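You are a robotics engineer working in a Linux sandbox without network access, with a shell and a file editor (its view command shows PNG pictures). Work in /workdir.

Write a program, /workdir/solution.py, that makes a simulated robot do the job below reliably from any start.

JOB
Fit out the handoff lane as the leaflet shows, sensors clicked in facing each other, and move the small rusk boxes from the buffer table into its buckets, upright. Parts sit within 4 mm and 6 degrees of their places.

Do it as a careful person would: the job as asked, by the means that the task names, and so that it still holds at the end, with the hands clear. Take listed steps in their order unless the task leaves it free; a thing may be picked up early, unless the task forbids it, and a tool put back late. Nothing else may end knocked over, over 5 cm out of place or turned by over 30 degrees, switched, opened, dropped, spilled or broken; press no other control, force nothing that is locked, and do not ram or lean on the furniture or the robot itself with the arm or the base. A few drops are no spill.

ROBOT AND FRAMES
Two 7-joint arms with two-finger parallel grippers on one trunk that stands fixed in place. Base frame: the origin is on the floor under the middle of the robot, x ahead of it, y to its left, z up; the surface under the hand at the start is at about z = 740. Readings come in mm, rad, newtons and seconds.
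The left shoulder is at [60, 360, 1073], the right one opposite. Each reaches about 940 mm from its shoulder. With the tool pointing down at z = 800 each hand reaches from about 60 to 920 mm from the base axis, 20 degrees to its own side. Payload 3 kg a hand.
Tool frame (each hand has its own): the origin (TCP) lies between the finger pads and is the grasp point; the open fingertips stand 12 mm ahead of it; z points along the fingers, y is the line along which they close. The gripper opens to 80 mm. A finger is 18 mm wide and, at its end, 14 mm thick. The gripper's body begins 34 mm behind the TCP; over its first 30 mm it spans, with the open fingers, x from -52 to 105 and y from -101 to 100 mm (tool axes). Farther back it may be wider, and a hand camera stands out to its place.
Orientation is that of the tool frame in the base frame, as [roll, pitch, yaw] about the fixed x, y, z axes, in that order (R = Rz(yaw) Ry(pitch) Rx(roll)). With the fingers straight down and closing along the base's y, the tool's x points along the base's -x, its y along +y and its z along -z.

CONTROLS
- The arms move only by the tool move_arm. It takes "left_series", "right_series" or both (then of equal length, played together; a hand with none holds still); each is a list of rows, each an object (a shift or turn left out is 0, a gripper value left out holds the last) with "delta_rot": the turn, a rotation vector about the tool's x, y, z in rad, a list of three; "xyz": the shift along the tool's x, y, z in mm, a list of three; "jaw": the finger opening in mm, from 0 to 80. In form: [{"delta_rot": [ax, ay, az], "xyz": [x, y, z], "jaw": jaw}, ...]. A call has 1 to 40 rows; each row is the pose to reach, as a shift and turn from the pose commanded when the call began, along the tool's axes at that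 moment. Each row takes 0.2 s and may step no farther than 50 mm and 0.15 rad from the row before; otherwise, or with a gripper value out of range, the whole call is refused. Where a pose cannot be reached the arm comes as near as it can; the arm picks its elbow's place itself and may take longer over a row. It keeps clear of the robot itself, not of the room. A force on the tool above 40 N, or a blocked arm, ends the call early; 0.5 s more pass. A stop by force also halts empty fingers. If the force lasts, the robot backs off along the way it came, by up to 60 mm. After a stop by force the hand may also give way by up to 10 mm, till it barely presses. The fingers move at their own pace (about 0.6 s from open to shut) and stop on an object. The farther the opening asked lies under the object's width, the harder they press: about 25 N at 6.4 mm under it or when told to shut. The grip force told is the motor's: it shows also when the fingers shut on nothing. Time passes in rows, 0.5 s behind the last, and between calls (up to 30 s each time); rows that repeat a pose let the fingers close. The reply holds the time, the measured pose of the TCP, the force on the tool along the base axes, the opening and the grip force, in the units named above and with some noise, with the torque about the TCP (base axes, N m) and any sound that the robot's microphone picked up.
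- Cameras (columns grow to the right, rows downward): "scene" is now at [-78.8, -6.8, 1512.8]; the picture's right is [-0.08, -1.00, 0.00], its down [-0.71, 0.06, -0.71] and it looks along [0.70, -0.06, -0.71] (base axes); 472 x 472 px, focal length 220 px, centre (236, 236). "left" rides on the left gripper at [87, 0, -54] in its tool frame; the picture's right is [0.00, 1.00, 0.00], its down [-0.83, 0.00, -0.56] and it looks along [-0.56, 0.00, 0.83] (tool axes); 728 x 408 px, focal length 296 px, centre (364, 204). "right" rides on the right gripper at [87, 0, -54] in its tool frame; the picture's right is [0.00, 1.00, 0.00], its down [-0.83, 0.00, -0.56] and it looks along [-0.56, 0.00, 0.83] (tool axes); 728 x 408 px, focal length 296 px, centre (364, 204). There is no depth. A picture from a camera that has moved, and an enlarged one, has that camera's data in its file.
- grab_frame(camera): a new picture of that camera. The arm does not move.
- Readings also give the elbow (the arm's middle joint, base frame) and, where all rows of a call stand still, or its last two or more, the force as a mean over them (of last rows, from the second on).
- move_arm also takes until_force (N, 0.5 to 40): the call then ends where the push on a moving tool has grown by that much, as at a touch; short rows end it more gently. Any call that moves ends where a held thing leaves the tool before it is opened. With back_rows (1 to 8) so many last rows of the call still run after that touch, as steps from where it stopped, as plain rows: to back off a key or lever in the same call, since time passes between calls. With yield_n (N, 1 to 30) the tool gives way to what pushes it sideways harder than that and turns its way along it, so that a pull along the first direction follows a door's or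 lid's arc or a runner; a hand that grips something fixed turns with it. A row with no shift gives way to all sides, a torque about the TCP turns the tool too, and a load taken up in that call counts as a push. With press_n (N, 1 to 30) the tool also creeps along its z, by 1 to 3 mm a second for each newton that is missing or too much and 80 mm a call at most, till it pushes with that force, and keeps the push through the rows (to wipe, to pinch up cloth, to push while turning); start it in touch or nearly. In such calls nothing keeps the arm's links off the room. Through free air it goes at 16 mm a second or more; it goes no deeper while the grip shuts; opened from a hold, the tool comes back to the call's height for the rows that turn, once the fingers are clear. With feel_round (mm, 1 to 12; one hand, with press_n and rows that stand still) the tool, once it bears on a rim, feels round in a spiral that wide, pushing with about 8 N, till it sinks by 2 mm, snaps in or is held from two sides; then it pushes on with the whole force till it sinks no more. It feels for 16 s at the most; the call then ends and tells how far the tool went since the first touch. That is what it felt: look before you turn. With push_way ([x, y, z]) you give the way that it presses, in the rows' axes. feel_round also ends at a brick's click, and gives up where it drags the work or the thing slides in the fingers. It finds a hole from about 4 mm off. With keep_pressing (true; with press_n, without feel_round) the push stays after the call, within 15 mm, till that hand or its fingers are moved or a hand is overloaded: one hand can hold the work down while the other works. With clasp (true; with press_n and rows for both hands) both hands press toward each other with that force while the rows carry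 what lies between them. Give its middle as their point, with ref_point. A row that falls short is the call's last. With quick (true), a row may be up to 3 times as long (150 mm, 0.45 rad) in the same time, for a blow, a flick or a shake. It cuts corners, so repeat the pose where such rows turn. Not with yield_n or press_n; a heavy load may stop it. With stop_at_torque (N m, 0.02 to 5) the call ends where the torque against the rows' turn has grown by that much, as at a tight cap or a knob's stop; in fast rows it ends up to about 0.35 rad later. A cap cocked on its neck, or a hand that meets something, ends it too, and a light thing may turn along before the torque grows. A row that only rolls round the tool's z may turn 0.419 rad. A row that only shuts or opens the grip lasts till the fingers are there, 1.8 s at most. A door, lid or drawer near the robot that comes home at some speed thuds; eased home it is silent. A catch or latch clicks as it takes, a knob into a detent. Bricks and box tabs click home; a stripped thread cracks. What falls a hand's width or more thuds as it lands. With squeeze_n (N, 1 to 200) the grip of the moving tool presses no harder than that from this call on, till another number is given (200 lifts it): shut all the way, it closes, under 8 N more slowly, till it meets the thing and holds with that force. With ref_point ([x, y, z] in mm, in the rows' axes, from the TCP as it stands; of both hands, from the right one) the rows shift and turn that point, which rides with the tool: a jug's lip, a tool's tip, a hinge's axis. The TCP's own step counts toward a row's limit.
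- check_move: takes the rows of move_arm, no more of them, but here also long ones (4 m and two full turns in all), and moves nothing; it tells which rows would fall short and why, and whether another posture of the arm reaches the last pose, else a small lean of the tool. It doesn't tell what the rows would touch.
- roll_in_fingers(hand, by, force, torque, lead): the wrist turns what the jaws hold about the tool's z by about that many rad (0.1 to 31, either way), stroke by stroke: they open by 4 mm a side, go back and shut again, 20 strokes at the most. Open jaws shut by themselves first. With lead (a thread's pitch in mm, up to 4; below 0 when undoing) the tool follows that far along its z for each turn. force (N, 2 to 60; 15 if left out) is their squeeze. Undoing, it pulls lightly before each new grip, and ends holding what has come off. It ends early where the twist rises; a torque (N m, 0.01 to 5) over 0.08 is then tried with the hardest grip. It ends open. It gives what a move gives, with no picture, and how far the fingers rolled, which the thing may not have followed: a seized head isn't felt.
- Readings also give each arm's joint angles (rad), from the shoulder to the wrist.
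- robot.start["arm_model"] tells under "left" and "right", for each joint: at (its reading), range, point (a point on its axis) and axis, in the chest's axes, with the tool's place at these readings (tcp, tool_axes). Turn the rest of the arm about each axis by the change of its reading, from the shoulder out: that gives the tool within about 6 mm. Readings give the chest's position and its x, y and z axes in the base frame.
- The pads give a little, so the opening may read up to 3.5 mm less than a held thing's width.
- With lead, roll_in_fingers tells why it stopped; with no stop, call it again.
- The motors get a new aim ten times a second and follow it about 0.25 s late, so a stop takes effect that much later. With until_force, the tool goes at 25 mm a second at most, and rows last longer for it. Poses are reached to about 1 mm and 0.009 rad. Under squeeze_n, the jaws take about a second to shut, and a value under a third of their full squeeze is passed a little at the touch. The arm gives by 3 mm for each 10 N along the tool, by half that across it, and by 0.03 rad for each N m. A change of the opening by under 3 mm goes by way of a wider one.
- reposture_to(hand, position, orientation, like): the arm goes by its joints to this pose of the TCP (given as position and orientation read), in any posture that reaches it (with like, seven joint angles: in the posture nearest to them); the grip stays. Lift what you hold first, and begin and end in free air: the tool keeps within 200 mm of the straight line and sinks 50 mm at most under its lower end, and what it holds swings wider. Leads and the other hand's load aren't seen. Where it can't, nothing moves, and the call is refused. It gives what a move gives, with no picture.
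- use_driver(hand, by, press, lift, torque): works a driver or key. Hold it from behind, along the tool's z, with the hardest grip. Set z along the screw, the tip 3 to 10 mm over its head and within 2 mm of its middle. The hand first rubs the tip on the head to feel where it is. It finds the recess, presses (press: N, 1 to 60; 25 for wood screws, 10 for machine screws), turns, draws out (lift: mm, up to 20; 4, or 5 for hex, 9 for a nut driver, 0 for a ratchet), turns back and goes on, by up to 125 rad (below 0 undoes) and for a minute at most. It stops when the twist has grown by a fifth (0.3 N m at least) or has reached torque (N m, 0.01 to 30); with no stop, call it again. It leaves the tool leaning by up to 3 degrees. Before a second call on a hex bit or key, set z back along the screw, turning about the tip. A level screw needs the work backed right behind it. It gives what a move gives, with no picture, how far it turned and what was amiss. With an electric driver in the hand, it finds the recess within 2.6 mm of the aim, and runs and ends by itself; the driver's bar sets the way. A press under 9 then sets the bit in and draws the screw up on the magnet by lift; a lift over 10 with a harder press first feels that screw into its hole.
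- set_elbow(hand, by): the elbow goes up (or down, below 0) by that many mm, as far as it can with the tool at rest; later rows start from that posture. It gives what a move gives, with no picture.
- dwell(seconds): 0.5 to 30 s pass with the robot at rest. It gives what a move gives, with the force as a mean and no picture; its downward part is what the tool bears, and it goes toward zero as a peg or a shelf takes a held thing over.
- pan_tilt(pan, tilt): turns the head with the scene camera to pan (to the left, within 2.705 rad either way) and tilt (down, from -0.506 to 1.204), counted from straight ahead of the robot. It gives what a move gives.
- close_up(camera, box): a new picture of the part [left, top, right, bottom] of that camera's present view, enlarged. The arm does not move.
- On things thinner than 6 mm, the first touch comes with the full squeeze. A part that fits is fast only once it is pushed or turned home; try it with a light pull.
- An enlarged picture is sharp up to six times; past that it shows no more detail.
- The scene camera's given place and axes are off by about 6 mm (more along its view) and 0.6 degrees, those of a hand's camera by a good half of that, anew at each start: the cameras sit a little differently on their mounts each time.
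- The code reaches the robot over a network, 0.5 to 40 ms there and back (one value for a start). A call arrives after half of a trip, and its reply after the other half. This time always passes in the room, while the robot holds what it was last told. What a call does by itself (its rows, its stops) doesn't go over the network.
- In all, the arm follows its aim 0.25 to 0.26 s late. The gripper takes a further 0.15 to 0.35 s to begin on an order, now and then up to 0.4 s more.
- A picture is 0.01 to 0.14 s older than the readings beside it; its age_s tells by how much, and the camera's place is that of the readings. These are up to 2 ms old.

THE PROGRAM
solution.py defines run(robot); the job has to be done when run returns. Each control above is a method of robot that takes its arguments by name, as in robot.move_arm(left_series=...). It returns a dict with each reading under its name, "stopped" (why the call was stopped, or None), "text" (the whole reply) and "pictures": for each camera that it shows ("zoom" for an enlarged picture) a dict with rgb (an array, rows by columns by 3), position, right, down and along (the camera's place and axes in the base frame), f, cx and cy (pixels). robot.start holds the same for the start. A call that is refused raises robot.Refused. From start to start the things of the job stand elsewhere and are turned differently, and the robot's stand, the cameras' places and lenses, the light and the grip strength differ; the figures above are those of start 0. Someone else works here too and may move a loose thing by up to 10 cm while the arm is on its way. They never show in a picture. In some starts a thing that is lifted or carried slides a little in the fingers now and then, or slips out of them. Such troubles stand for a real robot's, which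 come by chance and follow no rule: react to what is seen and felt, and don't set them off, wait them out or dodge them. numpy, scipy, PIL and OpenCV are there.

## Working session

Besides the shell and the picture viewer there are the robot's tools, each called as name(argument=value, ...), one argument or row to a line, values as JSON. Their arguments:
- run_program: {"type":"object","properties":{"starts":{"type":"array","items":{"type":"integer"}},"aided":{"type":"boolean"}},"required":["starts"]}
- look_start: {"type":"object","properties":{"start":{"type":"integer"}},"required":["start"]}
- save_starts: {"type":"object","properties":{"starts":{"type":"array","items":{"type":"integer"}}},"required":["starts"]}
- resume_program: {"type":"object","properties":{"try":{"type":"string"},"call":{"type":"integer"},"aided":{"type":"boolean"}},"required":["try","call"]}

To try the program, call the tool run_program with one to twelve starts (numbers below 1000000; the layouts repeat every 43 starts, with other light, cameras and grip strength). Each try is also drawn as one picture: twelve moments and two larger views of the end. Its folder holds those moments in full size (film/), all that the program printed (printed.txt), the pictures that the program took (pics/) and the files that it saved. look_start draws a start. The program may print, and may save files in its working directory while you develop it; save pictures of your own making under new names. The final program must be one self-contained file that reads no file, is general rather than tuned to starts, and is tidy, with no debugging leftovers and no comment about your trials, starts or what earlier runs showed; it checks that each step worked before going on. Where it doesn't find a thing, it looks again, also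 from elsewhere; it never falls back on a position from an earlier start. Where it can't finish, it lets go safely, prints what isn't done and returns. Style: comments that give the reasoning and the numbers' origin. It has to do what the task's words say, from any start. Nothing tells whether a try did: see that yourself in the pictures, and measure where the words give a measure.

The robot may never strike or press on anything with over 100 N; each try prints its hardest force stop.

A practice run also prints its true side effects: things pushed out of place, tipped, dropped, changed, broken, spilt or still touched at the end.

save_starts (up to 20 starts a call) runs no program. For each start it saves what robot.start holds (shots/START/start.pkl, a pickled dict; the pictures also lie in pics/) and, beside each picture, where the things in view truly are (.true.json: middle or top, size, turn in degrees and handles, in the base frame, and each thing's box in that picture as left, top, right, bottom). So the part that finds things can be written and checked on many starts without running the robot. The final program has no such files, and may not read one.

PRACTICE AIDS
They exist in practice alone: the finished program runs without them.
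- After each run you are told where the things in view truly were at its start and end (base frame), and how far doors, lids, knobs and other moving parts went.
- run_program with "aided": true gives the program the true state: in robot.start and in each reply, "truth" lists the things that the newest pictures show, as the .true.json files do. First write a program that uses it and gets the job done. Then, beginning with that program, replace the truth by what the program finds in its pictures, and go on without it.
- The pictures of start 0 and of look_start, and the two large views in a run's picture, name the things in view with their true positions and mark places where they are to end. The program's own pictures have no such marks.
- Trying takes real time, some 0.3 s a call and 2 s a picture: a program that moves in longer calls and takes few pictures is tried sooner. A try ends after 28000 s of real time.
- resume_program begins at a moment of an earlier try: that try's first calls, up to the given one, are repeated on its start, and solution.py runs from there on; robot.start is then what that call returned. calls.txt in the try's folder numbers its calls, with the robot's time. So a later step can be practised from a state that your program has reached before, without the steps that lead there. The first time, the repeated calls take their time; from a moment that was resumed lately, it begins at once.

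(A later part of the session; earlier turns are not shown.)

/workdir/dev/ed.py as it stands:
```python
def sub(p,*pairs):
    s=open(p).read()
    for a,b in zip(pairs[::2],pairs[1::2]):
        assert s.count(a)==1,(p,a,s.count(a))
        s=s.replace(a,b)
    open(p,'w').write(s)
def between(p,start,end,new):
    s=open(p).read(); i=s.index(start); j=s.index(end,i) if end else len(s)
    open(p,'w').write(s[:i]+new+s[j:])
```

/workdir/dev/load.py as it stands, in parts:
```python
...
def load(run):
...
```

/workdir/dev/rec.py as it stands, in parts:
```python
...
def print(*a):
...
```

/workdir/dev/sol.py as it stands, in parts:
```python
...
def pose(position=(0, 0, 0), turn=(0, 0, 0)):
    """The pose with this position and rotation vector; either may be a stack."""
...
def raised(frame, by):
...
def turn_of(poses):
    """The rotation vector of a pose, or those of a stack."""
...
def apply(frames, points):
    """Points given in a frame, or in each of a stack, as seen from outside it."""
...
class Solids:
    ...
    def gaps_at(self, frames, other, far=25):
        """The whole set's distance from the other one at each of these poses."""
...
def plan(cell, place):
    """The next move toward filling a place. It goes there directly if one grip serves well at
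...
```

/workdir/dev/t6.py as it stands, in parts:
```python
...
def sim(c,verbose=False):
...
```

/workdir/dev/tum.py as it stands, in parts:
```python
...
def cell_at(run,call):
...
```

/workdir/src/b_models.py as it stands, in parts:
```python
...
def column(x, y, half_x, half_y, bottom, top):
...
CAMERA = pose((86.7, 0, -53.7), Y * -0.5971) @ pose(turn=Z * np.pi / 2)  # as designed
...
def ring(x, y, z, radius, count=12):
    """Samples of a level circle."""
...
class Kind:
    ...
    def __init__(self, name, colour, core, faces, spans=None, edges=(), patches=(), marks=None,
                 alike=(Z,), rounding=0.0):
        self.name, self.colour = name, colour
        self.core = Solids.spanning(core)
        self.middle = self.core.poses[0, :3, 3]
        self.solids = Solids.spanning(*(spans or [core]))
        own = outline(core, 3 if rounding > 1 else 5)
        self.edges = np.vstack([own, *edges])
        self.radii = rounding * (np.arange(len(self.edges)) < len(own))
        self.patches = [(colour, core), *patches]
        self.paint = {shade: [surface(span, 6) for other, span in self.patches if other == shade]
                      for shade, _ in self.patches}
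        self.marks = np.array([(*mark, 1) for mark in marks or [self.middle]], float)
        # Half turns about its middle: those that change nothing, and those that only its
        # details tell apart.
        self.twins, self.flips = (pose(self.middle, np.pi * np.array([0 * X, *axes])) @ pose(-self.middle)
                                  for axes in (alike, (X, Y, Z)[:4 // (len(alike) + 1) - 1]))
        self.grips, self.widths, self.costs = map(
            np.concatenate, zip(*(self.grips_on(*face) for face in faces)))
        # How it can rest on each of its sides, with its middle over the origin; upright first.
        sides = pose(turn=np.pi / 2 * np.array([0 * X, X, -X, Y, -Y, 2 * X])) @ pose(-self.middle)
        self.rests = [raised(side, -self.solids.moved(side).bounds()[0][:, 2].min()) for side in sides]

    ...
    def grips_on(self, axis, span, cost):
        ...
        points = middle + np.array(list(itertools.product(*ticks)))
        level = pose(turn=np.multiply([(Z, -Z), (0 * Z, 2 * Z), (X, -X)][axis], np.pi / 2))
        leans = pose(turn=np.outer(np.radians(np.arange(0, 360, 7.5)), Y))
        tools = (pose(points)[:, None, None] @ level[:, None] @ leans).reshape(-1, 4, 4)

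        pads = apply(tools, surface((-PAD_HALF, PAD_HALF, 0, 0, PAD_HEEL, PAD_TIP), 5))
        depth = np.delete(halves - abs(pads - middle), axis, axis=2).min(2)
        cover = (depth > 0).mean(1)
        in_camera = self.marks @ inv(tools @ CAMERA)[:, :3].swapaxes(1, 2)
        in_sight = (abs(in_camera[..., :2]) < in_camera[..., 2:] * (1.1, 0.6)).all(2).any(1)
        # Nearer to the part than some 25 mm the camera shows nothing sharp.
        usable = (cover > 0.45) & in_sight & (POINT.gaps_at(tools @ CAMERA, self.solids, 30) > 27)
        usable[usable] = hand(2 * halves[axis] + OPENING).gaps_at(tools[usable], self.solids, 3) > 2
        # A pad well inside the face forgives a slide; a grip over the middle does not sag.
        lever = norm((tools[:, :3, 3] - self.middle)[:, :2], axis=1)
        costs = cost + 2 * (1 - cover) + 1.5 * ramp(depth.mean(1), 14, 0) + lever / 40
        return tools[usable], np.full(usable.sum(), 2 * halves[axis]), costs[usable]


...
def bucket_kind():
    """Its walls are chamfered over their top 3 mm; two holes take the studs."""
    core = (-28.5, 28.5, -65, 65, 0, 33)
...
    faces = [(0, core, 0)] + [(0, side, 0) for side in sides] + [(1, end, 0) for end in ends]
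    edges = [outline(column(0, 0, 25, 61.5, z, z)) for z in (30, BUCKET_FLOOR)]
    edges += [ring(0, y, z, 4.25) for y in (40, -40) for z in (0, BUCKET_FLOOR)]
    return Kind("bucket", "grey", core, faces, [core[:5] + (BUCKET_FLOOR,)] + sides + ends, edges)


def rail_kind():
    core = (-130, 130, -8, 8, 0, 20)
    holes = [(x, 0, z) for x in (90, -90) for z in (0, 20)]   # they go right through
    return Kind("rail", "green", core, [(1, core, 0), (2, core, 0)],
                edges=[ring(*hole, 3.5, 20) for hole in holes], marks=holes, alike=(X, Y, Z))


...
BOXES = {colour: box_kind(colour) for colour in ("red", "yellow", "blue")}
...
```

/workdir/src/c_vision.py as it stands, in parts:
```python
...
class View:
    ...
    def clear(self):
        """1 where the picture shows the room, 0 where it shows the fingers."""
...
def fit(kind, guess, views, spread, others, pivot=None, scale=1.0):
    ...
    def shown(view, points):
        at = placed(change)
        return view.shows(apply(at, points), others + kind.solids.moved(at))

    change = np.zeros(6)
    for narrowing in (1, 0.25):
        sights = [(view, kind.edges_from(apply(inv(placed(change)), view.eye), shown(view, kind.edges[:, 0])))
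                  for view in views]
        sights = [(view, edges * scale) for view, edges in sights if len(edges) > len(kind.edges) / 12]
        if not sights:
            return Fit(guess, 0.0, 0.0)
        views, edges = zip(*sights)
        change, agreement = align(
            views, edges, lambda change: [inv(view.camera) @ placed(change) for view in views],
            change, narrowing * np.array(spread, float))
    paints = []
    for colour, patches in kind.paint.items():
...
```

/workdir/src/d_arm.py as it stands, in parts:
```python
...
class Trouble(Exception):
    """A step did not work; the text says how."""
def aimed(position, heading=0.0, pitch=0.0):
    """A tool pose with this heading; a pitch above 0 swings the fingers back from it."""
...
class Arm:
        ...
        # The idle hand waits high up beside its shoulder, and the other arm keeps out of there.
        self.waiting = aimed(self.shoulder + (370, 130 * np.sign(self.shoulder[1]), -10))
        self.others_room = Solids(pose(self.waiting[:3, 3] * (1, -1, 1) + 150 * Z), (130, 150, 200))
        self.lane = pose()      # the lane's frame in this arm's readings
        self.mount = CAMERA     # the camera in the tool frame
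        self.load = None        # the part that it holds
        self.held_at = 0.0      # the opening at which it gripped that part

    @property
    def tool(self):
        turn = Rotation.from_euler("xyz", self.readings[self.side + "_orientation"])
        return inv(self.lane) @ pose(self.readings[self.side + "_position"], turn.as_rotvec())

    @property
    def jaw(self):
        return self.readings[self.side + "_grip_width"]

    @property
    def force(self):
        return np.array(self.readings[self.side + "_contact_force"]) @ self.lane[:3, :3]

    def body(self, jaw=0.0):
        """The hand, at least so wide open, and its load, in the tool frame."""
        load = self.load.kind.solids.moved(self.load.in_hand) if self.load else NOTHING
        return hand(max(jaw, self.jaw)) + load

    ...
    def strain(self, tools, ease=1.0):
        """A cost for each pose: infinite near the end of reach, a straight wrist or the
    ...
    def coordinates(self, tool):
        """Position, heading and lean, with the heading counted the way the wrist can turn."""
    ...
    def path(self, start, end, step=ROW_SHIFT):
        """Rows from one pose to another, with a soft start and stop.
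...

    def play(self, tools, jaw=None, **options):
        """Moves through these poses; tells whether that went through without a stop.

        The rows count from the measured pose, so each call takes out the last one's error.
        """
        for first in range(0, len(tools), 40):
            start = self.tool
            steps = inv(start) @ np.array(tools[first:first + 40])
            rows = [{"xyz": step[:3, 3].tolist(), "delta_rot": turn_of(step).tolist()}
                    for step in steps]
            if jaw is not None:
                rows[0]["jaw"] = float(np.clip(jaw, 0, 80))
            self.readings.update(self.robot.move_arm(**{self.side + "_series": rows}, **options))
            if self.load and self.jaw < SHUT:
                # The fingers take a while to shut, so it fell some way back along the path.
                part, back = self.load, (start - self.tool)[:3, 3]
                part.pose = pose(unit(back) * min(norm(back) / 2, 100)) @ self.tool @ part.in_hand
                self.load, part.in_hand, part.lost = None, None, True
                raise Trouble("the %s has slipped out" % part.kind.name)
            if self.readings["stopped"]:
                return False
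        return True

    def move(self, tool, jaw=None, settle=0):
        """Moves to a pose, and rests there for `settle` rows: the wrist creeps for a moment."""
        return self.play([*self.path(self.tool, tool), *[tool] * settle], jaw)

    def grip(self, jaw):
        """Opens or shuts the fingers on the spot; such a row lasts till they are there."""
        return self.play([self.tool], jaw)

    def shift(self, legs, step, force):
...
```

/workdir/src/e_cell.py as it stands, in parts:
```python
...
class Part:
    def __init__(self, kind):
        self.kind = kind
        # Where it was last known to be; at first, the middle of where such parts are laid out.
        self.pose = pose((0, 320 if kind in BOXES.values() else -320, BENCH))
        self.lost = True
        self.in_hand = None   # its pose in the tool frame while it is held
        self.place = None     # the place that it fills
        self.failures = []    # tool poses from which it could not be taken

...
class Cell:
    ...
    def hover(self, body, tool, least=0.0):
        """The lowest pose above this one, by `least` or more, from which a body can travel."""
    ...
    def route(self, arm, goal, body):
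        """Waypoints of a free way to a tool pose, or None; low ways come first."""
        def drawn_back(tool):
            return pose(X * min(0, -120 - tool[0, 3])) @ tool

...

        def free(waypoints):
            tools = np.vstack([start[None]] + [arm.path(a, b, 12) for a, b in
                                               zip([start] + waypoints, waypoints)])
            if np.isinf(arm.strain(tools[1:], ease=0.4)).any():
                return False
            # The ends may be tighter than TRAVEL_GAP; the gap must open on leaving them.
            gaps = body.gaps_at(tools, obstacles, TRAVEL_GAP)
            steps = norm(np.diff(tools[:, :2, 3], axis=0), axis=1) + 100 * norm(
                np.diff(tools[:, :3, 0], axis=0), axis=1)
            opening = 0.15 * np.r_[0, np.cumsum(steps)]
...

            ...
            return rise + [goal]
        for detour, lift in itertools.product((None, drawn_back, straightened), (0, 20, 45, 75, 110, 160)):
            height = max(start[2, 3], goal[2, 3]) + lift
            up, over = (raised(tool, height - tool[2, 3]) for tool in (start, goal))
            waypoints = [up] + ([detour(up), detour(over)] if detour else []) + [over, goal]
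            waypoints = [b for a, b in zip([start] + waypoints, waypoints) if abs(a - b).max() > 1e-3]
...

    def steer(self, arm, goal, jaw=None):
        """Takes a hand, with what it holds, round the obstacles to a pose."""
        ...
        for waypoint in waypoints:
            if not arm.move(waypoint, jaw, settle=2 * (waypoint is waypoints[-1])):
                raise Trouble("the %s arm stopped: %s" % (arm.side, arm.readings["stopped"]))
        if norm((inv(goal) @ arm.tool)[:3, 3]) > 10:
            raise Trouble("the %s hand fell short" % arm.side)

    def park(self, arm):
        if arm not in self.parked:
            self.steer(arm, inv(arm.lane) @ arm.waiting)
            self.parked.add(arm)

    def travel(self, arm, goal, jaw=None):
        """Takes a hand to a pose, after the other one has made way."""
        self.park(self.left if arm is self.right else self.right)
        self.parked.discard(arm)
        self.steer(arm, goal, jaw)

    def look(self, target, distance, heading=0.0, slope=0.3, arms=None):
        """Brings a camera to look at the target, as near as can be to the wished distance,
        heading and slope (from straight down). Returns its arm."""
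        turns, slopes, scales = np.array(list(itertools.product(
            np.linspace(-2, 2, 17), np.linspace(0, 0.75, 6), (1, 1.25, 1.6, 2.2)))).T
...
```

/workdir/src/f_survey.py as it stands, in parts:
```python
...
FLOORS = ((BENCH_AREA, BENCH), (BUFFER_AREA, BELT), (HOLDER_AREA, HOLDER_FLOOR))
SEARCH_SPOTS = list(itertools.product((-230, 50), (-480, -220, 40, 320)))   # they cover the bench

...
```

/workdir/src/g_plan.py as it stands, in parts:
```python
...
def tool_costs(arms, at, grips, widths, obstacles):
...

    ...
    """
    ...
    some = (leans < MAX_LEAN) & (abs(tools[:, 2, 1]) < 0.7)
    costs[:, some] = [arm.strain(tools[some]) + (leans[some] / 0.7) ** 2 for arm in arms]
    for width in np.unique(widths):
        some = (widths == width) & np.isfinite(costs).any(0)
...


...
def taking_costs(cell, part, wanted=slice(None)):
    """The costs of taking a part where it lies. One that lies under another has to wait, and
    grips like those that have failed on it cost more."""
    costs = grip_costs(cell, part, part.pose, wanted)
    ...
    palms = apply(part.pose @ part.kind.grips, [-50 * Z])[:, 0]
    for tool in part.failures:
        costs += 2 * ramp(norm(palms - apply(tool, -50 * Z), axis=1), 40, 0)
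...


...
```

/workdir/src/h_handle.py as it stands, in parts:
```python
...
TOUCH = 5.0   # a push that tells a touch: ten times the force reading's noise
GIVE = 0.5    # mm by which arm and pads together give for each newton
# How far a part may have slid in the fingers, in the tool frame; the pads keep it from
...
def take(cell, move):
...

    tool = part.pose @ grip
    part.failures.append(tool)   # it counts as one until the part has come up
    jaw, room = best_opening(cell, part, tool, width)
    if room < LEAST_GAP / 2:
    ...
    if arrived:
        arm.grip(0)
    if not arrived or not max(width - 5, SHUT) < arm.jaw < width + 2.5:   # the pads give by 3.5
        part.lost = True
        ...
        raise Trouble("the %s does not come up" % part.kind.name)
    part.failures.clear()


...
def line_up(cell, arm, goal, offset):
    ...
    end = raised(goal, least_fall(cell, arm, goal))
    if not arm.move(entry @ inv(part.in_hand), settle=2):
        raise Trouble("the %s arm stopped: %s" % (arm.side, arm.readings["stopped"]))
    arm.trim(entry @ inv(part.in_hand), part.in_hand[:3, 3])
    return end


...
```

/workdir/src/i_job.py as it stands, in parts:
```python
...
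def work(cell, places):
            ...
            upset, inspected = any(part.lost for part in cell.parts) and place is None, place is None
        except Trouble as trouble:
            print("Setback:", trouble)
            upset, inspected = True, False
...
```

View /tmp/m1.png

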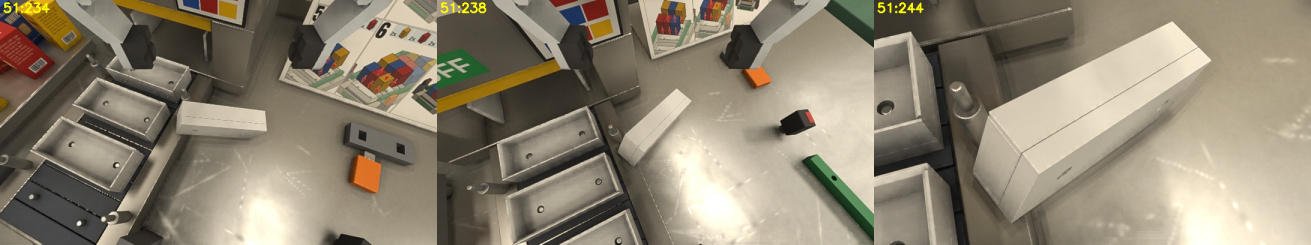

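```bash
cd /workdir && python - <<'E'
import sys; sys.path.insert(0,'dev')
from ed import *
# models
sub('src/b_models.py',
'''    faces = [(0, core, 0)] + [(0, side, 0) for side in sides] + [(1, end, 0) for end in ends]
''','''    faces = [(0, core, 0), *((0, side, 0) for side in sides), *((1, end, 0) for end in ends),
             *((2, column(x, 0, 8, 65, 0, 33), 2) for x in (24, -24))]   # from bottom to rim
''',
'''        in_camera = self.marks @ inv(tools @ CAMERA)[:, :3].swapaxes(1, 2)
        in_sight = (abs(in_camera[..., :2]) < in_camera[..., 2:] * (1.1, 0.6)).all(2).any(1)
''','''        cameras = tools @ CAMERA
        in_camera = apply(inv(cameras), self.marks)
        facing = (cameras[:, None, 2, 3] - self.marks[:, 2]) * (self.marks - self.middle)[:, 2] >= 0
        in_sight = (facing & (abs(in_camera[..., :2]) < in_camera[..., 2:] * (1.1, 0.6)).all(2)).any(1)
''','POINT.gaps_at(tools @ CAMERA, self.solids, 30)','POINT.gaps_at(cameras, self.solids, 30)',
'''np.array([(*mark, 1) for mark in marks or [self.middle]], float)''','''np.array(marks or [self.middle], float)''',
'''edges=[ring(*hole, 3.5, 20) for hole in holes], marks=holes, alike=(X, Y, Z))''','''edges=[ring(*hole, 3.5, 20) for hole in holes],
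                marks=holes + [(130, 0, 10), (-130, 0, 10)], alike=(X, Y, Z))''')
sub('src/c_vision.py','if len(edges) > len(kind.edges) / 12]','if len(edges) > 12]')
# arm
sub('src/d_arm.py','''        """Moves through these poses; tells whether that went through without a stop.
''','''        """Moves through these poses; tells whether it got to the last one without a stop.
''','''            start = self.tool
            steps = inv(start) @ np.array(tools[first:first + 40])
            rows = [{"xyz": step[:3, 3].tolist(), "delta_rot": turn_of(step).tolist()}
                    for step in steps]
''','''            start, stretch = self.tool, np.array(tools[first:first + 40])
            rows = [{"xyz": step[:3, 3].tolist(), "delta_rot": turn_of(step).tolist()}
                    for step in inv(start) @ stretch]
''','''            if self.readings["stopped"]:
                return False
''','''            if self.readings["stopped"] or norm((self.tool - stretch[-1])[:3, 3]) > 10:
                return False
''','''        return self.play([*self.path(self.tool, tool), *[tool] * settle], jaw)

    def grip(self, jaw):
        """Opens or shuts the fingers on the spot; such a row lasts till they are there."""
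        return self.play([self.tool], jaw)
''','''        if not self.play([*self.path(self.tool, tool), *[tool] * settle], jaw):
            raise Trouble("the %s arm fell short (%s)" % (self.side, self.readings["stopped"]))

    def grip(self, jaw, **options):
        """Opens or shuts the fingers on the spot; such a row lasts till they are there."""
        self.play([self.tool], jaw, **options)
''','''    def body(self''','''    @property
    def twist(self):
        """The upper arm's turn about its own axis; it is 0 while the elbow is upright."""
        return abs(self.readings[self.side + "_joint angles"][2])

    def body(self''','''    def play(self''','''    def raise_elbow(self):
        self.readings.update(self.robot.set_elbow(hand=self.side, by=150))

    def unwind(self):
        """Goes by the joints to the same tool pose in a posture like that at the start."""
        where = {key: self.readings[self.side + "_" + key] for key in ("position", "orientation")}
        like = self.robot.start[self.side + "_joint angles"]
        self.readings.update(self.robot.reposture_to(hand=self.side, like=like, **where))

    def play(self''')
between('src/e_cell.py','        def drawn_back(tool):','        def free(','''        def via(tool, back, upright):
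            """The pose drawn back by this share of the way to the lane's end, upright if wished."""
            tool = pose(X * back * min(0, -120 - tool[0, 3])) @ tool
            return aimed(tool[:3, 3], arm.coordinates(tool)[3]) if upright else tool

''')
sub('src/e_cell.py','''        for detour, lift in itertools.product((None, drawn_back, straightened), (0, 20, 45, 75, 110, 160)):
''','''        detours = (0, False), (1, False), (1, True), (0.3, True), (0, True)
        for detour, lift in itertools.product(detours, (0, 20, 45, 75, 110, 160)):
''','''[up] + ([detour(up), detour(over)] if detour else []) + [over, goal]''','''[up, via(up, *detour), via(over, *detour), over, goal]''',
'''            if not arm.move(waypoint, jaw, settle=2 * (waypoint is waypoints[-1])):
                raise Trouble("the %s arm stopped: %s" % (arm.side, arm.readings["stopped"]))
        if norm((inv(goal) @ arm.tool)[:3, 3]) > 10:
            raise Trouble("the %s hand fell short" % arm.side)

    def park(self, arm):
        if arm not in self.parked:
            self.steer(arm, inv(arm.lane) @ arm.waiting)
            self.parked.add(arm)

    def travel(self, arm, goal, jaw=None):
        """Takes a hand to a pose, after the other one has made way."""
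        self.park(self.left if arm is self.right else self.right)
''','''            arm.move(waypoint, jaw, settle=2 * (waypoint is waypoints[-1]))

    def park(self, arm):
        if arm not in self.parked:
            self.steer(arm, inv(arm.lane) @ arm.waiting)
            self.parked.add(arm)

    def travel(self, arm, goal, jaw=None):
        """Takes a hand to a pose, after the other one has made way.

        Left to itself the elbow drifts aside, and the shoulder may then flip over and run into
        its stop. So the elbow is put upright first; a flip is undone where there is room to swing.
        """
        self.park(self.left if arm is self.right else self.right)
        if 0.5 < arm.twist < np.pi / 2:
            arm.raise_elbow()
        if arm.twist > 1.2:
            self.park(arm)
            arm.unwind()
''')
sub('src/f_survey.py','''SEARCH_SPOTS = list(itertools.product((-230, 50), (-480, -220, 40, 320)))   # they cover the bench''',
'''# A search round makes out small parts to some 130 mm from its middle; these cover the bench.
SEARCH_SPOTS = list(itertools.product((-330, -140, 50), range(-540, 541, 180)))''')
sub('src/g_plan.py','''    costs[:, some] = [arm.strain(tools[some]) + (leans[some] / 0.7) ** 2 for arm in arms]
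''','''    costs[:, some] = [arm.strain(tools[some]) for arm in arms]
    costs += (leans / 0.7) ** 2 + (leans / 0.9) ** 6
''')
sub('src/h_handle.py','''        arm.grip(0)
''','''        arm.grip(0, squeeze_n=BOX_SQUEEZE if part.kind in BOXES.values() else 200)
''','''GIVE = 0.5 ''','''BOX_SQUEEZE = 18.0   # N; a full squeeze may be over 40, which cracks the rusks
GIVE = 0.5 ''','''    if not arm.move(entry @ inv(part.in_hand), settle=2):
        raise Trouble("the %s arm stopped: %s" % (arm.side, arm.readings["stopped"]))
''','''    arm.move(entry @ inv(part.in_hand), settle=2)
''','''    part.failures.append(tool)   # it counts as one until the part has come up
''','''    part.tried.append(tool)
''','''    part.failures.clear()
''','')
sub('src/e_cell.py','self.failures = []    # tool poses from which it could not be taken','self.tried = []       # the tool poses with which it was reached for')
sub('src/g_plan.py','''    grips like those that have failed on it cost more."""''','''    a grip costs more if one like it was tried there before."""''','part.failures','part.tried')
sub('src/i_job.py','        except Trouble as trouble:\n            print("Setback','        except (Trouble, cell.robot.Refused) as trouble:\n            print("Setback')
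E
grep -n "arm.move(arm.waiting)" src/*; python dev/build.py; cd dev; cat >> t10.py <<'E'
print(c.route(arm,goal,arm.body()))
c=cell_at('018_start51',246); sim(c)
E
python t10.py | tail -n 22; cd ..; for s in 43 44 45 46 47 48 49 50 51 52 53 54; do echo -n "$s: $(grep -c 'slipped out' runs/018_start$s/trace.txt)-$(grep -c CHAOS runs/018_start$s/trace.txt)/$(grep -c '==' runs/018_start$s/trace.txt)  "; done; cat runs/018_start*/trace.txt | grep Setback | sed -E 's/(red|blue|yellow) //' | sort | uniq -c
```

```text
src/f_survey.py:28:            arm.move(arm.waiting)
13.872823942188443 [-117.  122.  807.]
[[   0.22    0.8     0.55   89.18]
 [   0.3    -0.6     0.74 -141.64]
 [   0.93   -0.     -0.38  792.32]
 [   0.      0.      0.      1.  ]] [0.22, 1.012, 0.07, 1.417, 2.033, 0.67, 0.648]
[  89.18 -141.64  888.32   -2.21   -0.      1.19] [-135.    121.25  886.      3.14    0.      0.92]
[  89.18 -141.64  792.32] [np.float64(80.18), np.float64(0.7), np.float64(-0.68)] [0.03] -57.20037187592516
[  89.18 -141.64  888.32] [np.float64(100.65), np.float64(0.66), np.float64(-0.8)] [0.14] 15.358248909648474
[  89.18 -141.64  938.32] [np.float64(107.48), np.float64(0.64), np.float64(-0.89)] [0.2] 25.0
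[  89.18 -141.64  988.32] [np.float64(111.7), np.float64(0.62), np.float64(-0.99)] [0.26] 25.0
[-135.    121.25  886.  ] [np.float64(126.35), np.float64(0.66), np.float64(1.08)] [0.16] 15.0
[-135.    121.25  936.  ] [np.float64(132.5), np.float64(0.67), np.float64(1.18)] [0.14] 25.0
[-126.82 -141.64  888.32] [np.float64(207.84), np.float64(0.0), np.float64(-0.36)] [inf] 15.358248909648488
[-126.82 -141.64  948.32] [np.float64(201.08), np.float64(0.0), np.float64(-0.48)] [inf] 25.0
None
  !! bucket 4 no bucket to be found
43: 2-2/8  44: 10-8/40  45: 6-6/32  46: 2-2/6  47: 8-8/34  48: 3-3/12  49: 4-4/13  50: 11-10/40  51: 2-2/16  52: 2-2/18  53: 6-6/25  54: 3-3/10        1 Setback: a part is not where it was
      3 Setback: no eye to be found
      1 Setback: no free way for the left hand
     22 Setback: no free way for the right hand
     10 Setback: no grip takes the bucket to its place
      8 Setback: no grip takes the eye to its place
      1 Setback: the box does not go in
     19 Setback: the box has slipped out
      1 Setback: the box is not in the fingers as it was
     18 Setback: the bucket has slipped out
      6 Setback: the eye has slipped out
      1 Setback: the eye is not in the fingers as it was
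      4 Setback: the fingers did not close on the box
      1 Setback: the fingers met something near the bucket
     22 Setback: the left hand fell short
      1 Setback: the rail has slid too far in the fingers
     11 Setback: the rail has slipped out
      2 Setback: the rail is not in the fingers as it was
      5 Setback: the reflector has slipped out
     67 Setback: the right hand fell short
```

```bash
cd /workdir && python - <<'E'
import sys; sys.path.insert(0,'dev')
from ed import *
sub('src/e_cell.py','''            """The pose drawn back by this share of the way to the lane's end, upright if wished."""
            tool = pose(X * back * min(0, -120 - tool[0, 3])) @ tool
            return aimed(tool[:3, 3], arm.coordinates(tool)[3]) if upright else tool
''','''            """The pose drawn back by this share of the way to the lane's end; if it is to be
            upright too, it is turned a part of the way from the wrist's stops."""
            tool = pose(X * back * min(0, -120 - tool[0, 3])) @ tool
            return aimed(tool[:3, 3], 0.6 * arm.coordinates(tool)[3]) if upright else tool
''')
E
python dev/build.py; cd dev; cat > t11.py <<'E'
from t6 import *
run='018_start48'; c=cell_at(run,321); L=pickle.load(open(f'/workdir/runs/{run}/log.pkl','rb'))
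place=c.places[6]; m=plan(c,place); arm=m.arm; p=m.part; g=p.kind.grips[m.grip]
arm.readings.update(L[327][2]); arm.load=p; p.in_hand=inv(g)
goal=c.hover(arm.body(),raised(m.goal,20)@g); r=c.route(arm,goal,arm.body())
print(None if r is None else [arm.coordinates(t).round(2) for t in r])
c=cell_at('018_start51',260)
for p in c.parts: p.lost=False
sim(c)
E
python t11.py
```

```text
[array([  89.18, -141.64,  908.32,   -2.21,   -0.  ,    1.19]), array([-120.  , -141.64,  908.32,   -1.33,    0.  ,    0.  ]), array([-135.  ,  121.25,  908.32,    1.88,    0.  ,    0.  ]), array([-135.  ,  121.25,  908.32,    3.14,    0.  ,    0.92]), array([-135.  ,  121.25,  886.  ,    3.14,    0.  ,    0.92])]
    bucket 4 cost 17.0 right bucket [  80. -150.  790.] [0.91 0.39 0.16] -> [-302.   58.  805.] [0.71 0.71 0.  ] w 33.0 [-29.  46.  16.] [34. 38.] 8.7s
    bucket 4 cost 6.7 left bucket [-290.   70.  805.] [0.71 0.71 0.  ] -> [-117.    0.  780.] [0. 0. 1.] w 3.5 [27. 25. 30.] [52. 38.] 1.0s
    reflector cost 17.0 right reflector [ 103. -393.  750.] [-1.    0.09  0.04] -> [-317.   43.  748.] [0.71 0.71 0.  ] w 36.0 [-10.   0.  53.] [2. 0.] 9.8s
    reflector cost 9.0 right reflector [-290.   70.  748.] [0.71 0.71 0.  ] -> [-117. -122.  807.] [0. 0. 1.] w 36.0 [-10.   0.  49.] [37. 52.] 2.1s
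```

```bash
cd /workdir && wc -l src/*.py && cat src/a_geometry.py src/b_models.py
```

```text
  144 src/a_geometry.py
  238 src/b_models.py
  355 src/c_vision.py
  212 src/d_arm.py
  149 src/e_cell.py
  259 src/f_survey.py
  195 src/g_plan.py
  168 src/h_handle.py
   93 src/i_job.py
 1813 total
"""Fits out the handoff lane as its leaflet shows and fills the buckets with rusk boxes.

The program finds the lane, calibrates both hand cameras on it, reads the leaflet and
maps the loose parts. Then it fills the places one by one in the leaflet's order: it plans
a grip that is free at both ends, looks at the part just before taking it, measures it
in the fingers, sets it down under a force guard and checks it in a picture.

Lengths are in mm and angles in rad. Poses are 4 x 4 matrices (or stacks of them) in the
lane frame: its origin is on the floor under the middle of the belt's studs, x points to
the machine, y to the left and z up.
"""
import itertools
from collections import Counter, namedtuple

import cv2
import numpy as np
from numpy.linalg import inv, norm
from scipy.spatial.transform import Rotation

# --------------------------------------------------------------------------- geometry

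X, Y, Z = np.eye(3)
CORNERS = np.array(list(itertools.product((-1.0, 1.0), repeat=3)))


def pose(position=(0, 0, 0), turn=(0, 0, 0)):
    """The pose with this position and rotation vector; either may be a stack."""
    position, turn = np.broadcast_arrays(np.array(position, float), np.array(turn, float))
    poses = np.zeros(position.shape[:-1] + (4, 4))
    matrices = Rotation.from_rotvec(turn.reshape(-1, 3).copy()).as_matrix()
    poses[..., :3, :3] = matrices.reshape(position.shape + (3,))
    poses[..., :3, 3] = position
    poses[..., 3, 3] = 1
    return poses


def raised(frame, by):
    return pose(np.multiply.outer(by, Z)) @ frame


def turn_of(poses):
    """The rotation vector of a pose, or those of a stack."""
    return Rotation.from_matrix(poses[..., :3, :3].copy()).as_rotvec()


def apply(frames, points):
    """Points given in a frame, or in each of a stack, as seen from outside it."""
    origins = frames[..., None, :3, 3] if frames.ndim > 2 else frames[:3, 3]
    return np.asarray(points, float) @ frames[..., :3, :3].swapaxes(-1, -2) + origins


def unit(vectors):
    return vectors / np.maximum(norm(vectors, axis=-1, keepdims=True), 1e-9)


def dot(a, b):
    return np.sum(a * b, axis=-1)


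def wrapped(angle, middle=0.0):
    return (angle - middle + np.pi) % (2 * np.pi) - np.pi + middle


def ramp(value, zero, one):
    """Rises from 0 at `zero` to 1 at `one`; these may come in either order."""
    return np.clip((value - zero) / (one - zero), 0, 1)


class Solids:
    """A set of cuboids, given by their poses and half sizes."""

    def __init__(self, poses, halves):
        self.poses = np.reshape(poses, (-1, 4, 4))
        self.halves = np.reshape(halves, (-1, 3))

    @classmethod
    def spanning(cls, *spans):
        """Cuboids along the axes, each as (x from, to, y from, to, z from, to)."""
        spans = np.array(spans, float).reshape(-1, 3, 2)
        return cls(pose(spans.mean(2)), np.ptp(spans, axis=2) / 2)

    def __add__(self, other):
        return Solids(np.vstack([self.poses, other.poses]), np.vstack([self.halves, other.halves]))

    def moved(self, frames):
        """A copy of the set at each of these poses."""
        frames = np.reshape(frames, (-1, 1, 4, 4))
        return Solids(frames @ self.poses, np.tile(self.halves, (len(frames), 1)))

    def corners(self):
        return apply(self.poses, CORNERS * self.halves[:, None])

    def bounds(self):
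        reach = dot(abs(self.poses[:, :3, :3]), self.halves[:, None])
        return self.poses[:, :3, 3] - reach, self.poses[:, :3, 3] + reach

    def ending(self, low, high):
        """Those cuboids whose tops lie between these heights."""
        tops = self.bounds()[1][:, 2]
        chosen = (tops > low) & (tops < high)
        return Solids(self.poses[chosen], self.halves[chosen])

    def gaps(self, other, far):
        """Each cuboid's distance from the other set, up to `far`; overlaps count below 0.

        It is the widest gap along the 15 separating axes, so it never overstates.
        """
        (low, high), (other_low, other_high) = self.bounds(), other.bounds()
        near = np.ones((len(low), len(other_low)), bool)
        for k in range(3):
            near &= low[:, k, None] < other_high[:, k] + far
            near &= high[:, k, None] > other_low[:, k] - far
        i, j = np.nonzero(near)
        back = self.poses[i, :3, :3].swapaxes(1, 2)
        theirs = (back @ other.poses[j, :3, :3]).swapaxes(1, 2)
        offset = back @ (other.poses[j, :3, 3] - self.poses[i, :3, 3])[..., None]
        ours = np.broadcast_to(np.eye(3), theirs.shape)
        crossed = np.cross(ours[:, :, None], theirs[:, None]).reshape(-1, 9, 3)
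        crossed[dot(crossed, crossed) < 1e-6] = X
        axes = np.concatenate([ours, theirs, unit(crossed)], axis=1)
        apart = (abs(axes @ offset) - abs(axes) @ self.halves[i, :, None]
                 - abs(axes @ theirs.swapaxes(1, 2)) @ other.halves[j, :, None])
        gaps = np.full(len(low), float(far))
        np.minimum.at(gaps, i, apart.max(axis=(1, 2)))
        return gaps

    def gaps_at(self, frames, other, far=25):
        """The whole set's distance from the other one at each of these poses."""
        gaps = self.moved(frames).gaps(other, far)
        return gaps.reshape(np.shape(frames)[:-2] + (len(self.poses),)).min(-1)

    def hide(self, eye, points, grow=0.0):
        """Which points the cuboids, grown by so much all round, hide from the eye."""
        axes = self.poses[:, :3, :3]
        start = (eye - self.poses[:, None, :3, 3]) @ axes
        rays = (points - eye) @ axes + 1e-9
        halves = self.halves[:, None] + grow
        first, second = (-halves - start) / rays, (halves - start) / rays
        enter, leave = np.minimum(first, second).max(2), np.maximum(first, second).min(2)
        return ((enter < leave) & (enter < 1) & (leave > 0)).any(0)


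NOTHING = Solids(np.zeros((0, 4, 4)), np.zeros((0, 3)))
POINT = Solids(pose(), (0, 0, 0))


# ------------------------------------------------------------- the cell and its parts
# The sizes were measured in calibrated hand-camera pictures. The lane, the machine, the
# sensor holder and the buffer table are built onto one bench; the leaflet stands loose.

BENCH, BELT = 740.0, 780.0            # heights; the buffer table is level with the belt
ROWS = (117.0, 39.0, -39.0, -117.0)   # x of the pairs of studs, from the machine end on
RAIL_Y, RAIL_Z = 87.0, 814.0          # the rails lie on the shoulders of four posts
SOCKET_X, SOCKET_Y, SOCKET_Z = -117.0, 122.0, 820.0
TENON = 13.0                          # by so much a sensor's foot goes into its socket
BENCH_AREA = (-445, 400, -695, 695)
BUFFER_AREA = (-162, 162, 188, 450)
LANE_AREA = (-160, 160, -100, 100)
HOLDER_AREA, HOLDER_FLOOR = (145, 185, -460, -360), 745.0   # a sensor may stand in one of its slots
BUCKET_FLOOR, WALL = 11.0, 3.5        # the thickness of a bucket's floor and walls
BOX_PITCH = 41.0                      # from box to box in a bucket

STUDS = [(x, y) for x in ROWS for y in (40, -40)]
POSTS = [(x, y) for x in (90, -90) for y in (RAIL_Y, -RAIL_Y)]
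SOCKETS = [(SOCKET_X, y) for y in (SOCKET_Y, -SOCKET_Y)]


def column(x, y, half_x, half_y, bottom, top):
    return x - half_x, x + half_x, y - half_y, y + half_y, bottom, top


MACHINE = Solids.spanning((161, 500, -153, 153, BENCH, 1016), (185, 500, -125, 125, 1016, 1150))
FIXTURES = MACHINE + Solids.spanning(
    (*BENCH_AREA, 600, BENCH), (*LANE_AREA, BENCH, BELT), (*BUFFER_AREA, BENCH, BELT),
    # the sensor holder, in three blocks with its two slots between them
    *(column(165, y, 20, half, BENCH, 757) for y, half in ((-367, 7), (-410, 24), (-453, 7))),
    *(column(*at, 3.5, 3.5, BELT, 788) for at in STUDS),
    *(column(*at, 7, 7, BELT, RAIL_Z) for at in POSTS),
    *(column(*at, 3, 3, RAIL_Z, 832) for at in POSTS),
    *(column(*at, 17, 14, BENCH, SOCKET_Z - TENON) for at in SOCKETS),
    *(column(x, y + wall, 17, 4.3, BENCH, SOCKET_Z) for x, y in SOCKETS for wall in (9.7, -9.7)))

# The hand behind the fingers, in the tool frame.
PALM = Solids.spanning(
    (-19, 19, -102, 102, -64, -34), (-32, 32, -104, 104, -110, -64),   # gripper body
    (-52, -29, -16, 16, -79, -43),                                     # its plug
    (-46, 46, -46, 46, -300, -107), (-30, 30, -90, 0, -150, -110),     # wrist
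    (19, 85, -8, 8, -100, -68),                                        # camera stalk
) + Solids.spanning((-13, 13, -13, 13, -13, 13)).moved(pose((93, 0, -65.5), Y * -0.6))
CAMERA = pose((86.7, 0, -53.7), Y * -0.5971) @ pose(turn=Z * np.pi / 2)  # as designed
PAD_HALF, PAD_TIP, PAD_HEEL = 9.0, 12.0, -5.0
OPENING = 6.0   # the least by which the fingers open wider than a part, to pass it


def fingers(jaw):
    """Both fingers at this opening: 14 mm thick at the tip, slanting out to 26 mm."""
    tiers = ((PAD_HALF, 16.5, 4, PAD_TIP), (10, 21, -8, 4), (10.5, 26, -34, -8))
    return Solids.spanning(*(
        column(0, side * (jaw + thick) / 2, half, thick / 2, back, front)
        for half, thick, back, front in tiers for side in (1, -1)))


def hand(jaw):
    return PALM + fingers(jaw)


def line(start, end, spacing=5.0):
    """Samples of a straight edge, as pairs of point and direction; corners are left out."""
    start, along = np.array(start, float), np.subtract(end, start)
    count = int(np.clip(norm(along) / spacing, 3, 30))
    points = start + along * (np.arange(count)[:, None] + 0.7) / (count + 0.4)
    return np.stack([points, np.tile(unit(along), (count, 1))], axis=1)


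def ring(x, y, z, radius, count=12):
    """Samples of a level circle."""
    turns = pose(turn=np.outer(np.arange(count) * 2 * np.pi / count, Z))
    return np.stack([turns[:, :3, 0] * radius + (x, y, z), turns[:, :3, 1]], axis=1)


def outline(span, spacing=5.0):
    """Samples of the edges of a cuboid, or of a rectangle where the span is flat."""
    corners = sorted(set(itertools.product(*np.reshape(span, (3, 2)))))
    return np.vstack([line(a, b, spacing) for a, b in itertools.combinations(corners, 2)
                      if np.count_nonzero(np.subtract(a, b)) == 1])


def surface(span, count=4):
    """A grid of points on each face of a cuboid, or on a rectangle where the span is flat."""
    span = np.reshape(span, (3, 2)).astype(float)
    inner = [np.linspace(low, high, 2 * count + 1)[1::2] for low, high in span]
    points = [point for k in range(3) if np.all(np.delete(np.ptp(span, axis=1), k) > 0)
              for point in itertools.product(*inner[:k], span[k], *inner[k + 1:])]
    return np.unique(points, axis=0)


# The lane's edges: the sockets' rims and mouths are sharp; the belt's sides and slat joints
# are only good to half a millimetre.
SOCKET_EDGES = np.vstack([outline(column(*at, *halves, SOCKET_Z, SOCKET_Z), 2)
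                          for at in SOCKETS for halves in ((17, 14), (8.5, 5.4))])
LANE_EDGES = np.vstack([SOCKET_EDGES] + [line((-150, y, BELT), (150, y, BELT)) for y in (69, -69)]
                       + [line((x, -65, BELT), (x, 65, BELT), 14) for x in range(-130, 131, 26)])

# The leaflet leans back by 30 degrees. Its frame lies on the bench under the middle of its
# last panel, FROM ABOVE, which shows the finished lane at a scale of 0.316.
SHEET = pose(turn=Y * np.radians(30))   # the print is this frame's plane x = 0
SHEET_EDGES = np.vstack(
    [outline((0, 0, -59.7, 361.3, 5, 306))]
    + [line((0, y, 14), (0, y, 275)) for y in np.linspace(-49.7, 352.3, 5)]
    + [line((0, -49.7, z), (0, 352.3, z)) for z in (14, 144.5, 275)])
STAND = Solids.spanning((0, 60, -65, 365, 0, 312)).moved(SHEET)


def on_plan(xs, ys):
    """Where the leaflet's plan shows these points of the lane, in the leaflet's frame."""
    return apply(SHEET, [(0, 0.316 * y, 71 + 0.316 * x) for x in xs for y in ys])


class Kind:
    """A kind of part. Its frame has the origin under its middle as it stands upright.

    core: the span of its main cuboid; spans: its whole shape, if that is more
    faces: (axis, span, cost) for each slab that the pads can take between them
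    patches: (colour, span) of what is painted or printed on it
    marks: points of which one must show when it is held, to fix its place in the hand
    alike: the axes about which half a turn leaves it looking the same
    rounding: the radius of its core's edges
    """

    def __init__(self, name, colour, core, faces, spans=None, edges=(), patches=(), marks=None,
                 alike=(Z,), rounding=0.0):
        self.name, self.colour = name, colour
        self.core = Solids.spanning(core)
        self.middle = self.core.poses[0, :3, 3]
        self.solids = Solids.spanning(*(spans or [core]))
        own = outline(core, 3 if rounding > 1 else 5)
        self.edges = np.vstack([own, *edges])
        self.radii = rounding * (np.arange(len(self.edges)) < len(own))
        self.patches = [(colour, core), *patches]
        self.paint = {shade: [surface(span, 6) for other, span in self.patches if other == shade]
                      for shade, _ in self.patches}
        self.marks = np.array(marks or [self.middle], float)
        # Half turns about its middle: those that change nothing, and those that only its
        # details tell apart.
        self.twins, self.flips = (pose(self.middle, np.pi * np.array([0 * X, *axes])) @ pose(-self.middle)
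                                  for axes in (alike, (X, Y, Z)[:4 // (len(alike) + 1) - 1]))
        self.grips, self.widths, self.costs = map(
            np.concatenate, zip(*(self.grips_on(*face) for face in faces)))
        # How it can rest on each of its sides, with its middle over the origin; upright first.
        sides = pose(turn=np.pi / 2 * np.array([0 * X, X, -X, Y, -Y, 2 * X])) @ pose(-self.middle)
        self.rests = [raised(side, -self.solids.moved(side).bounds()[0][:, 2].min()) for side in sides]

    def edges_from(self, eye, among):
        """Where the chosen edges show from this point. A rounded edge shows where the line of
        sight grazes it, less the bit that is lost in shade, or else along its middle."""
        points, along, radii = self.edges[among, 0], self.edges[among, 1], self.radii[among, None]
        outward = np.sign(points - self.middle) * (1 - abs(along))
        across = unit(np.cross(along, points - eye))
        side = dot(across, outward)[:, None]
        bulge = np.where(abs(side) >= 1, 0.87 * np.sign(side) * across, unit(outward))
        return np.stack([points + radii * (bulge - outward), along], axis=1)

    def grips_on(self, axis, span, cost):
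        """Tool poses that hold this slab, with its width and what speaks against each.

        They come from a grid of points on its face, closer together near the borders, and of
        directions in its plane.
        """
        span = np.reshape(span, (3, 2)).astype(float)
        middle, halves = span.mean(1), np.ptp(span, axis=1) / 2
        inward = np.array([-3, 0, 3, 6, 10, 14, 19, 40, 60, 80, 95, 110])
        ticks = [half - inward[inward < half - 2] for half in halves]
        ticks = [np.unique(np.r_[0, tick, -tick]) for tick in ticks]
        ticks[axis] = [0]
        points = middle + np.array(list(itertools.product(*ticks)))
        level = pose(turn=np.multiply([(Z, -Z), (0 * Z, 2 * Z), (X, -X)][axis], np.pi / 2))
        leans = pose(turn=np.outer(np.radians(np.arange(0, 360, 7.5)), Y))
        tools = (pose(points)[:, None, None] @ level[:, None] @ leans).reshape(-1, 4, 4)

        pads = apply(tools, surface((-PAD_HALF, PAD_HALF, 0, 0, PAD_HEEL, PAD_TIP), 5))
        depth = np.delete(halves - abs(pads - middle), axis, axis=2).min(2)
        cover = (depth > 0).mean(1)
        cameras = tools @ CAMERA
        in_camera = apply(inv(cameras), self.marks)
        facing = (cameras[:, None, 2, 3] - self.marks[:, 2]) * (self.marks - self.middle)[:, 2] >= 0
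        in_sight = (facing & (abs(in_camera[..., :2]) < in_camera[..., 2:] * (1.1, 0.6)).all(2)).any(1)
        # Nearer to the part than some 25 mm the camera shows nothing sharp.
        usable = (cover > 0.45) & in_sight & (POINT.gaps_at(cameras, self.solids, 30) > 27)
        usable[usable] = hand(2 * halves[axis] + OPENING).gaps_at(tools[usable], self.solids, 3) > 2
        # A pad well inside the face forgives a slide; a grip over the middle does not sag.
        lever = norm((tools[:, :3, 3] - self.middle)[:, :2], axis=1)
        costs = cost + 2 * (1 - cover) + 1.5 * ramp(depth.mean(1), 14, 0) + lever / 40
        return tools[usable], np.full(usable.sum(), 2 * halves[axis]), costs[usable]


def box_kind(colour):
    """Bold print tells which way is up: the name on the lid (the bottom is blank), the name
    high on the front and back, and the barcode low on the sides."""
    core = (-24, 24, -20, 20, 0, 75)
    prints = [(-8, 8, -14, 14, 75, 75), *((x, x, -14, 14, 53, 60) for x in core[:2]),
              *((-20, 20, y, y, 11, 21) for y in core[2:4])]
    return Kind(colour + " box", colour, core, [(0, core, 0), (1, core, 0), (2, core, 3)],
                patches=[("print", span) for span in prints], rounding=0.6)


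def bucket_kind():
    """Its walls are chamfered over their top 3 mm; two holes take the studs."""
    core = (-28.5, 28.5, -65, 65, 0, 33)
    sides = [column(x, 0, WALL / 2, 65, BUCKET_FLOOR, 33) for x in (26.75, -26.75)]
    ends = [column(0, y, 28.5, WALL / 2, BUCKET_FLOOR, 33) for y in (63.25, -63.25)]
    faces = [(0, core, 0), *((0, side, 0) for side in sides), *((1, end, 0) for end in ends),
             *((2, column(x, 0, 8, 65, 0, 33), 2) for x in (24, -24))]   # from bottom to rim
    edges = [outline(column(0, 0, 25, 61.5, z, z)) for z in (30, BUCKET_FLOOR)]
    edges += [ring(0, y, z, 4.25) for y in (40, -40) for z in (0, BUCKET_FLOOR)]
    return Kind("bucket", "grey", core, faces, [core[:5] + (BUCKET_FLOOR,)] + sides + ends, edges)


def rail_kind():
    core = (-130, 130, -8, 8, 0, 20)
    holes = [(x, 0, z) for x in (90, -90) for z in (0, 20)]   # they go right through
    return Kind("rail", "green", core, [(1, core, 0), (2, core, 0)],
                edges=[ring(*hole, 3.5, 20) for hole in holes],
                marks=holes + [(130, 0, 10), (-130, 0, 10)], alike=(X, Y, Z))


def sensor_kind(name, colour, core, front, patches, edges):
    """A sensor looks along its x; `front` is its lens or plate, and it stands on a tenon."""
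    tenon = (-5, 5, -8, 8, 0, TENON)
    thickened = (core[0], front[1], *core[2:])
    faces = [(1, core, 0), (0, thickened, 1.5), (2, (-8, 8, -10, 10, 0, core[5]), 3)]
    return Kind(name, colour, core, faces, [core, front, tenon],
                [outline(tenon[:4] + (0.5, TENON), 2), *edges], patches, alike=(), rounding=1.8)


BOXES = {colour: box_kind(colour) for colour in ("red", "yellow", "blue")}
BUCKET, RAIL = bucket_kind(), rail_kind()
LAMP, PLATE = (1, 9, -9, 9, 57.8, 57.8), (7.9, 7.9, -15, 15, 24, 60)
EYE = sensor_kind("eye", "black", (-10, 10, -15, 15, TENON, 57), (10, 11.5, -9, 9, 33, 52),
                  [("red", LAMP), ("red", (11.5, 11.5, -6, 6, 36, 48))],
                  [outline(LAMP, 2), ring(0, 42.4, 11.5, 9.3, 20)[..., [2, 0, 1]]])
REFLECTOR = sensor_kind("reflector", "orange", (-7, 7, -18, 18, TENON, 63), (7,) + PLATE[1:],
                        [("grey", PLATE)], [outline(PLATE, 2)])
```

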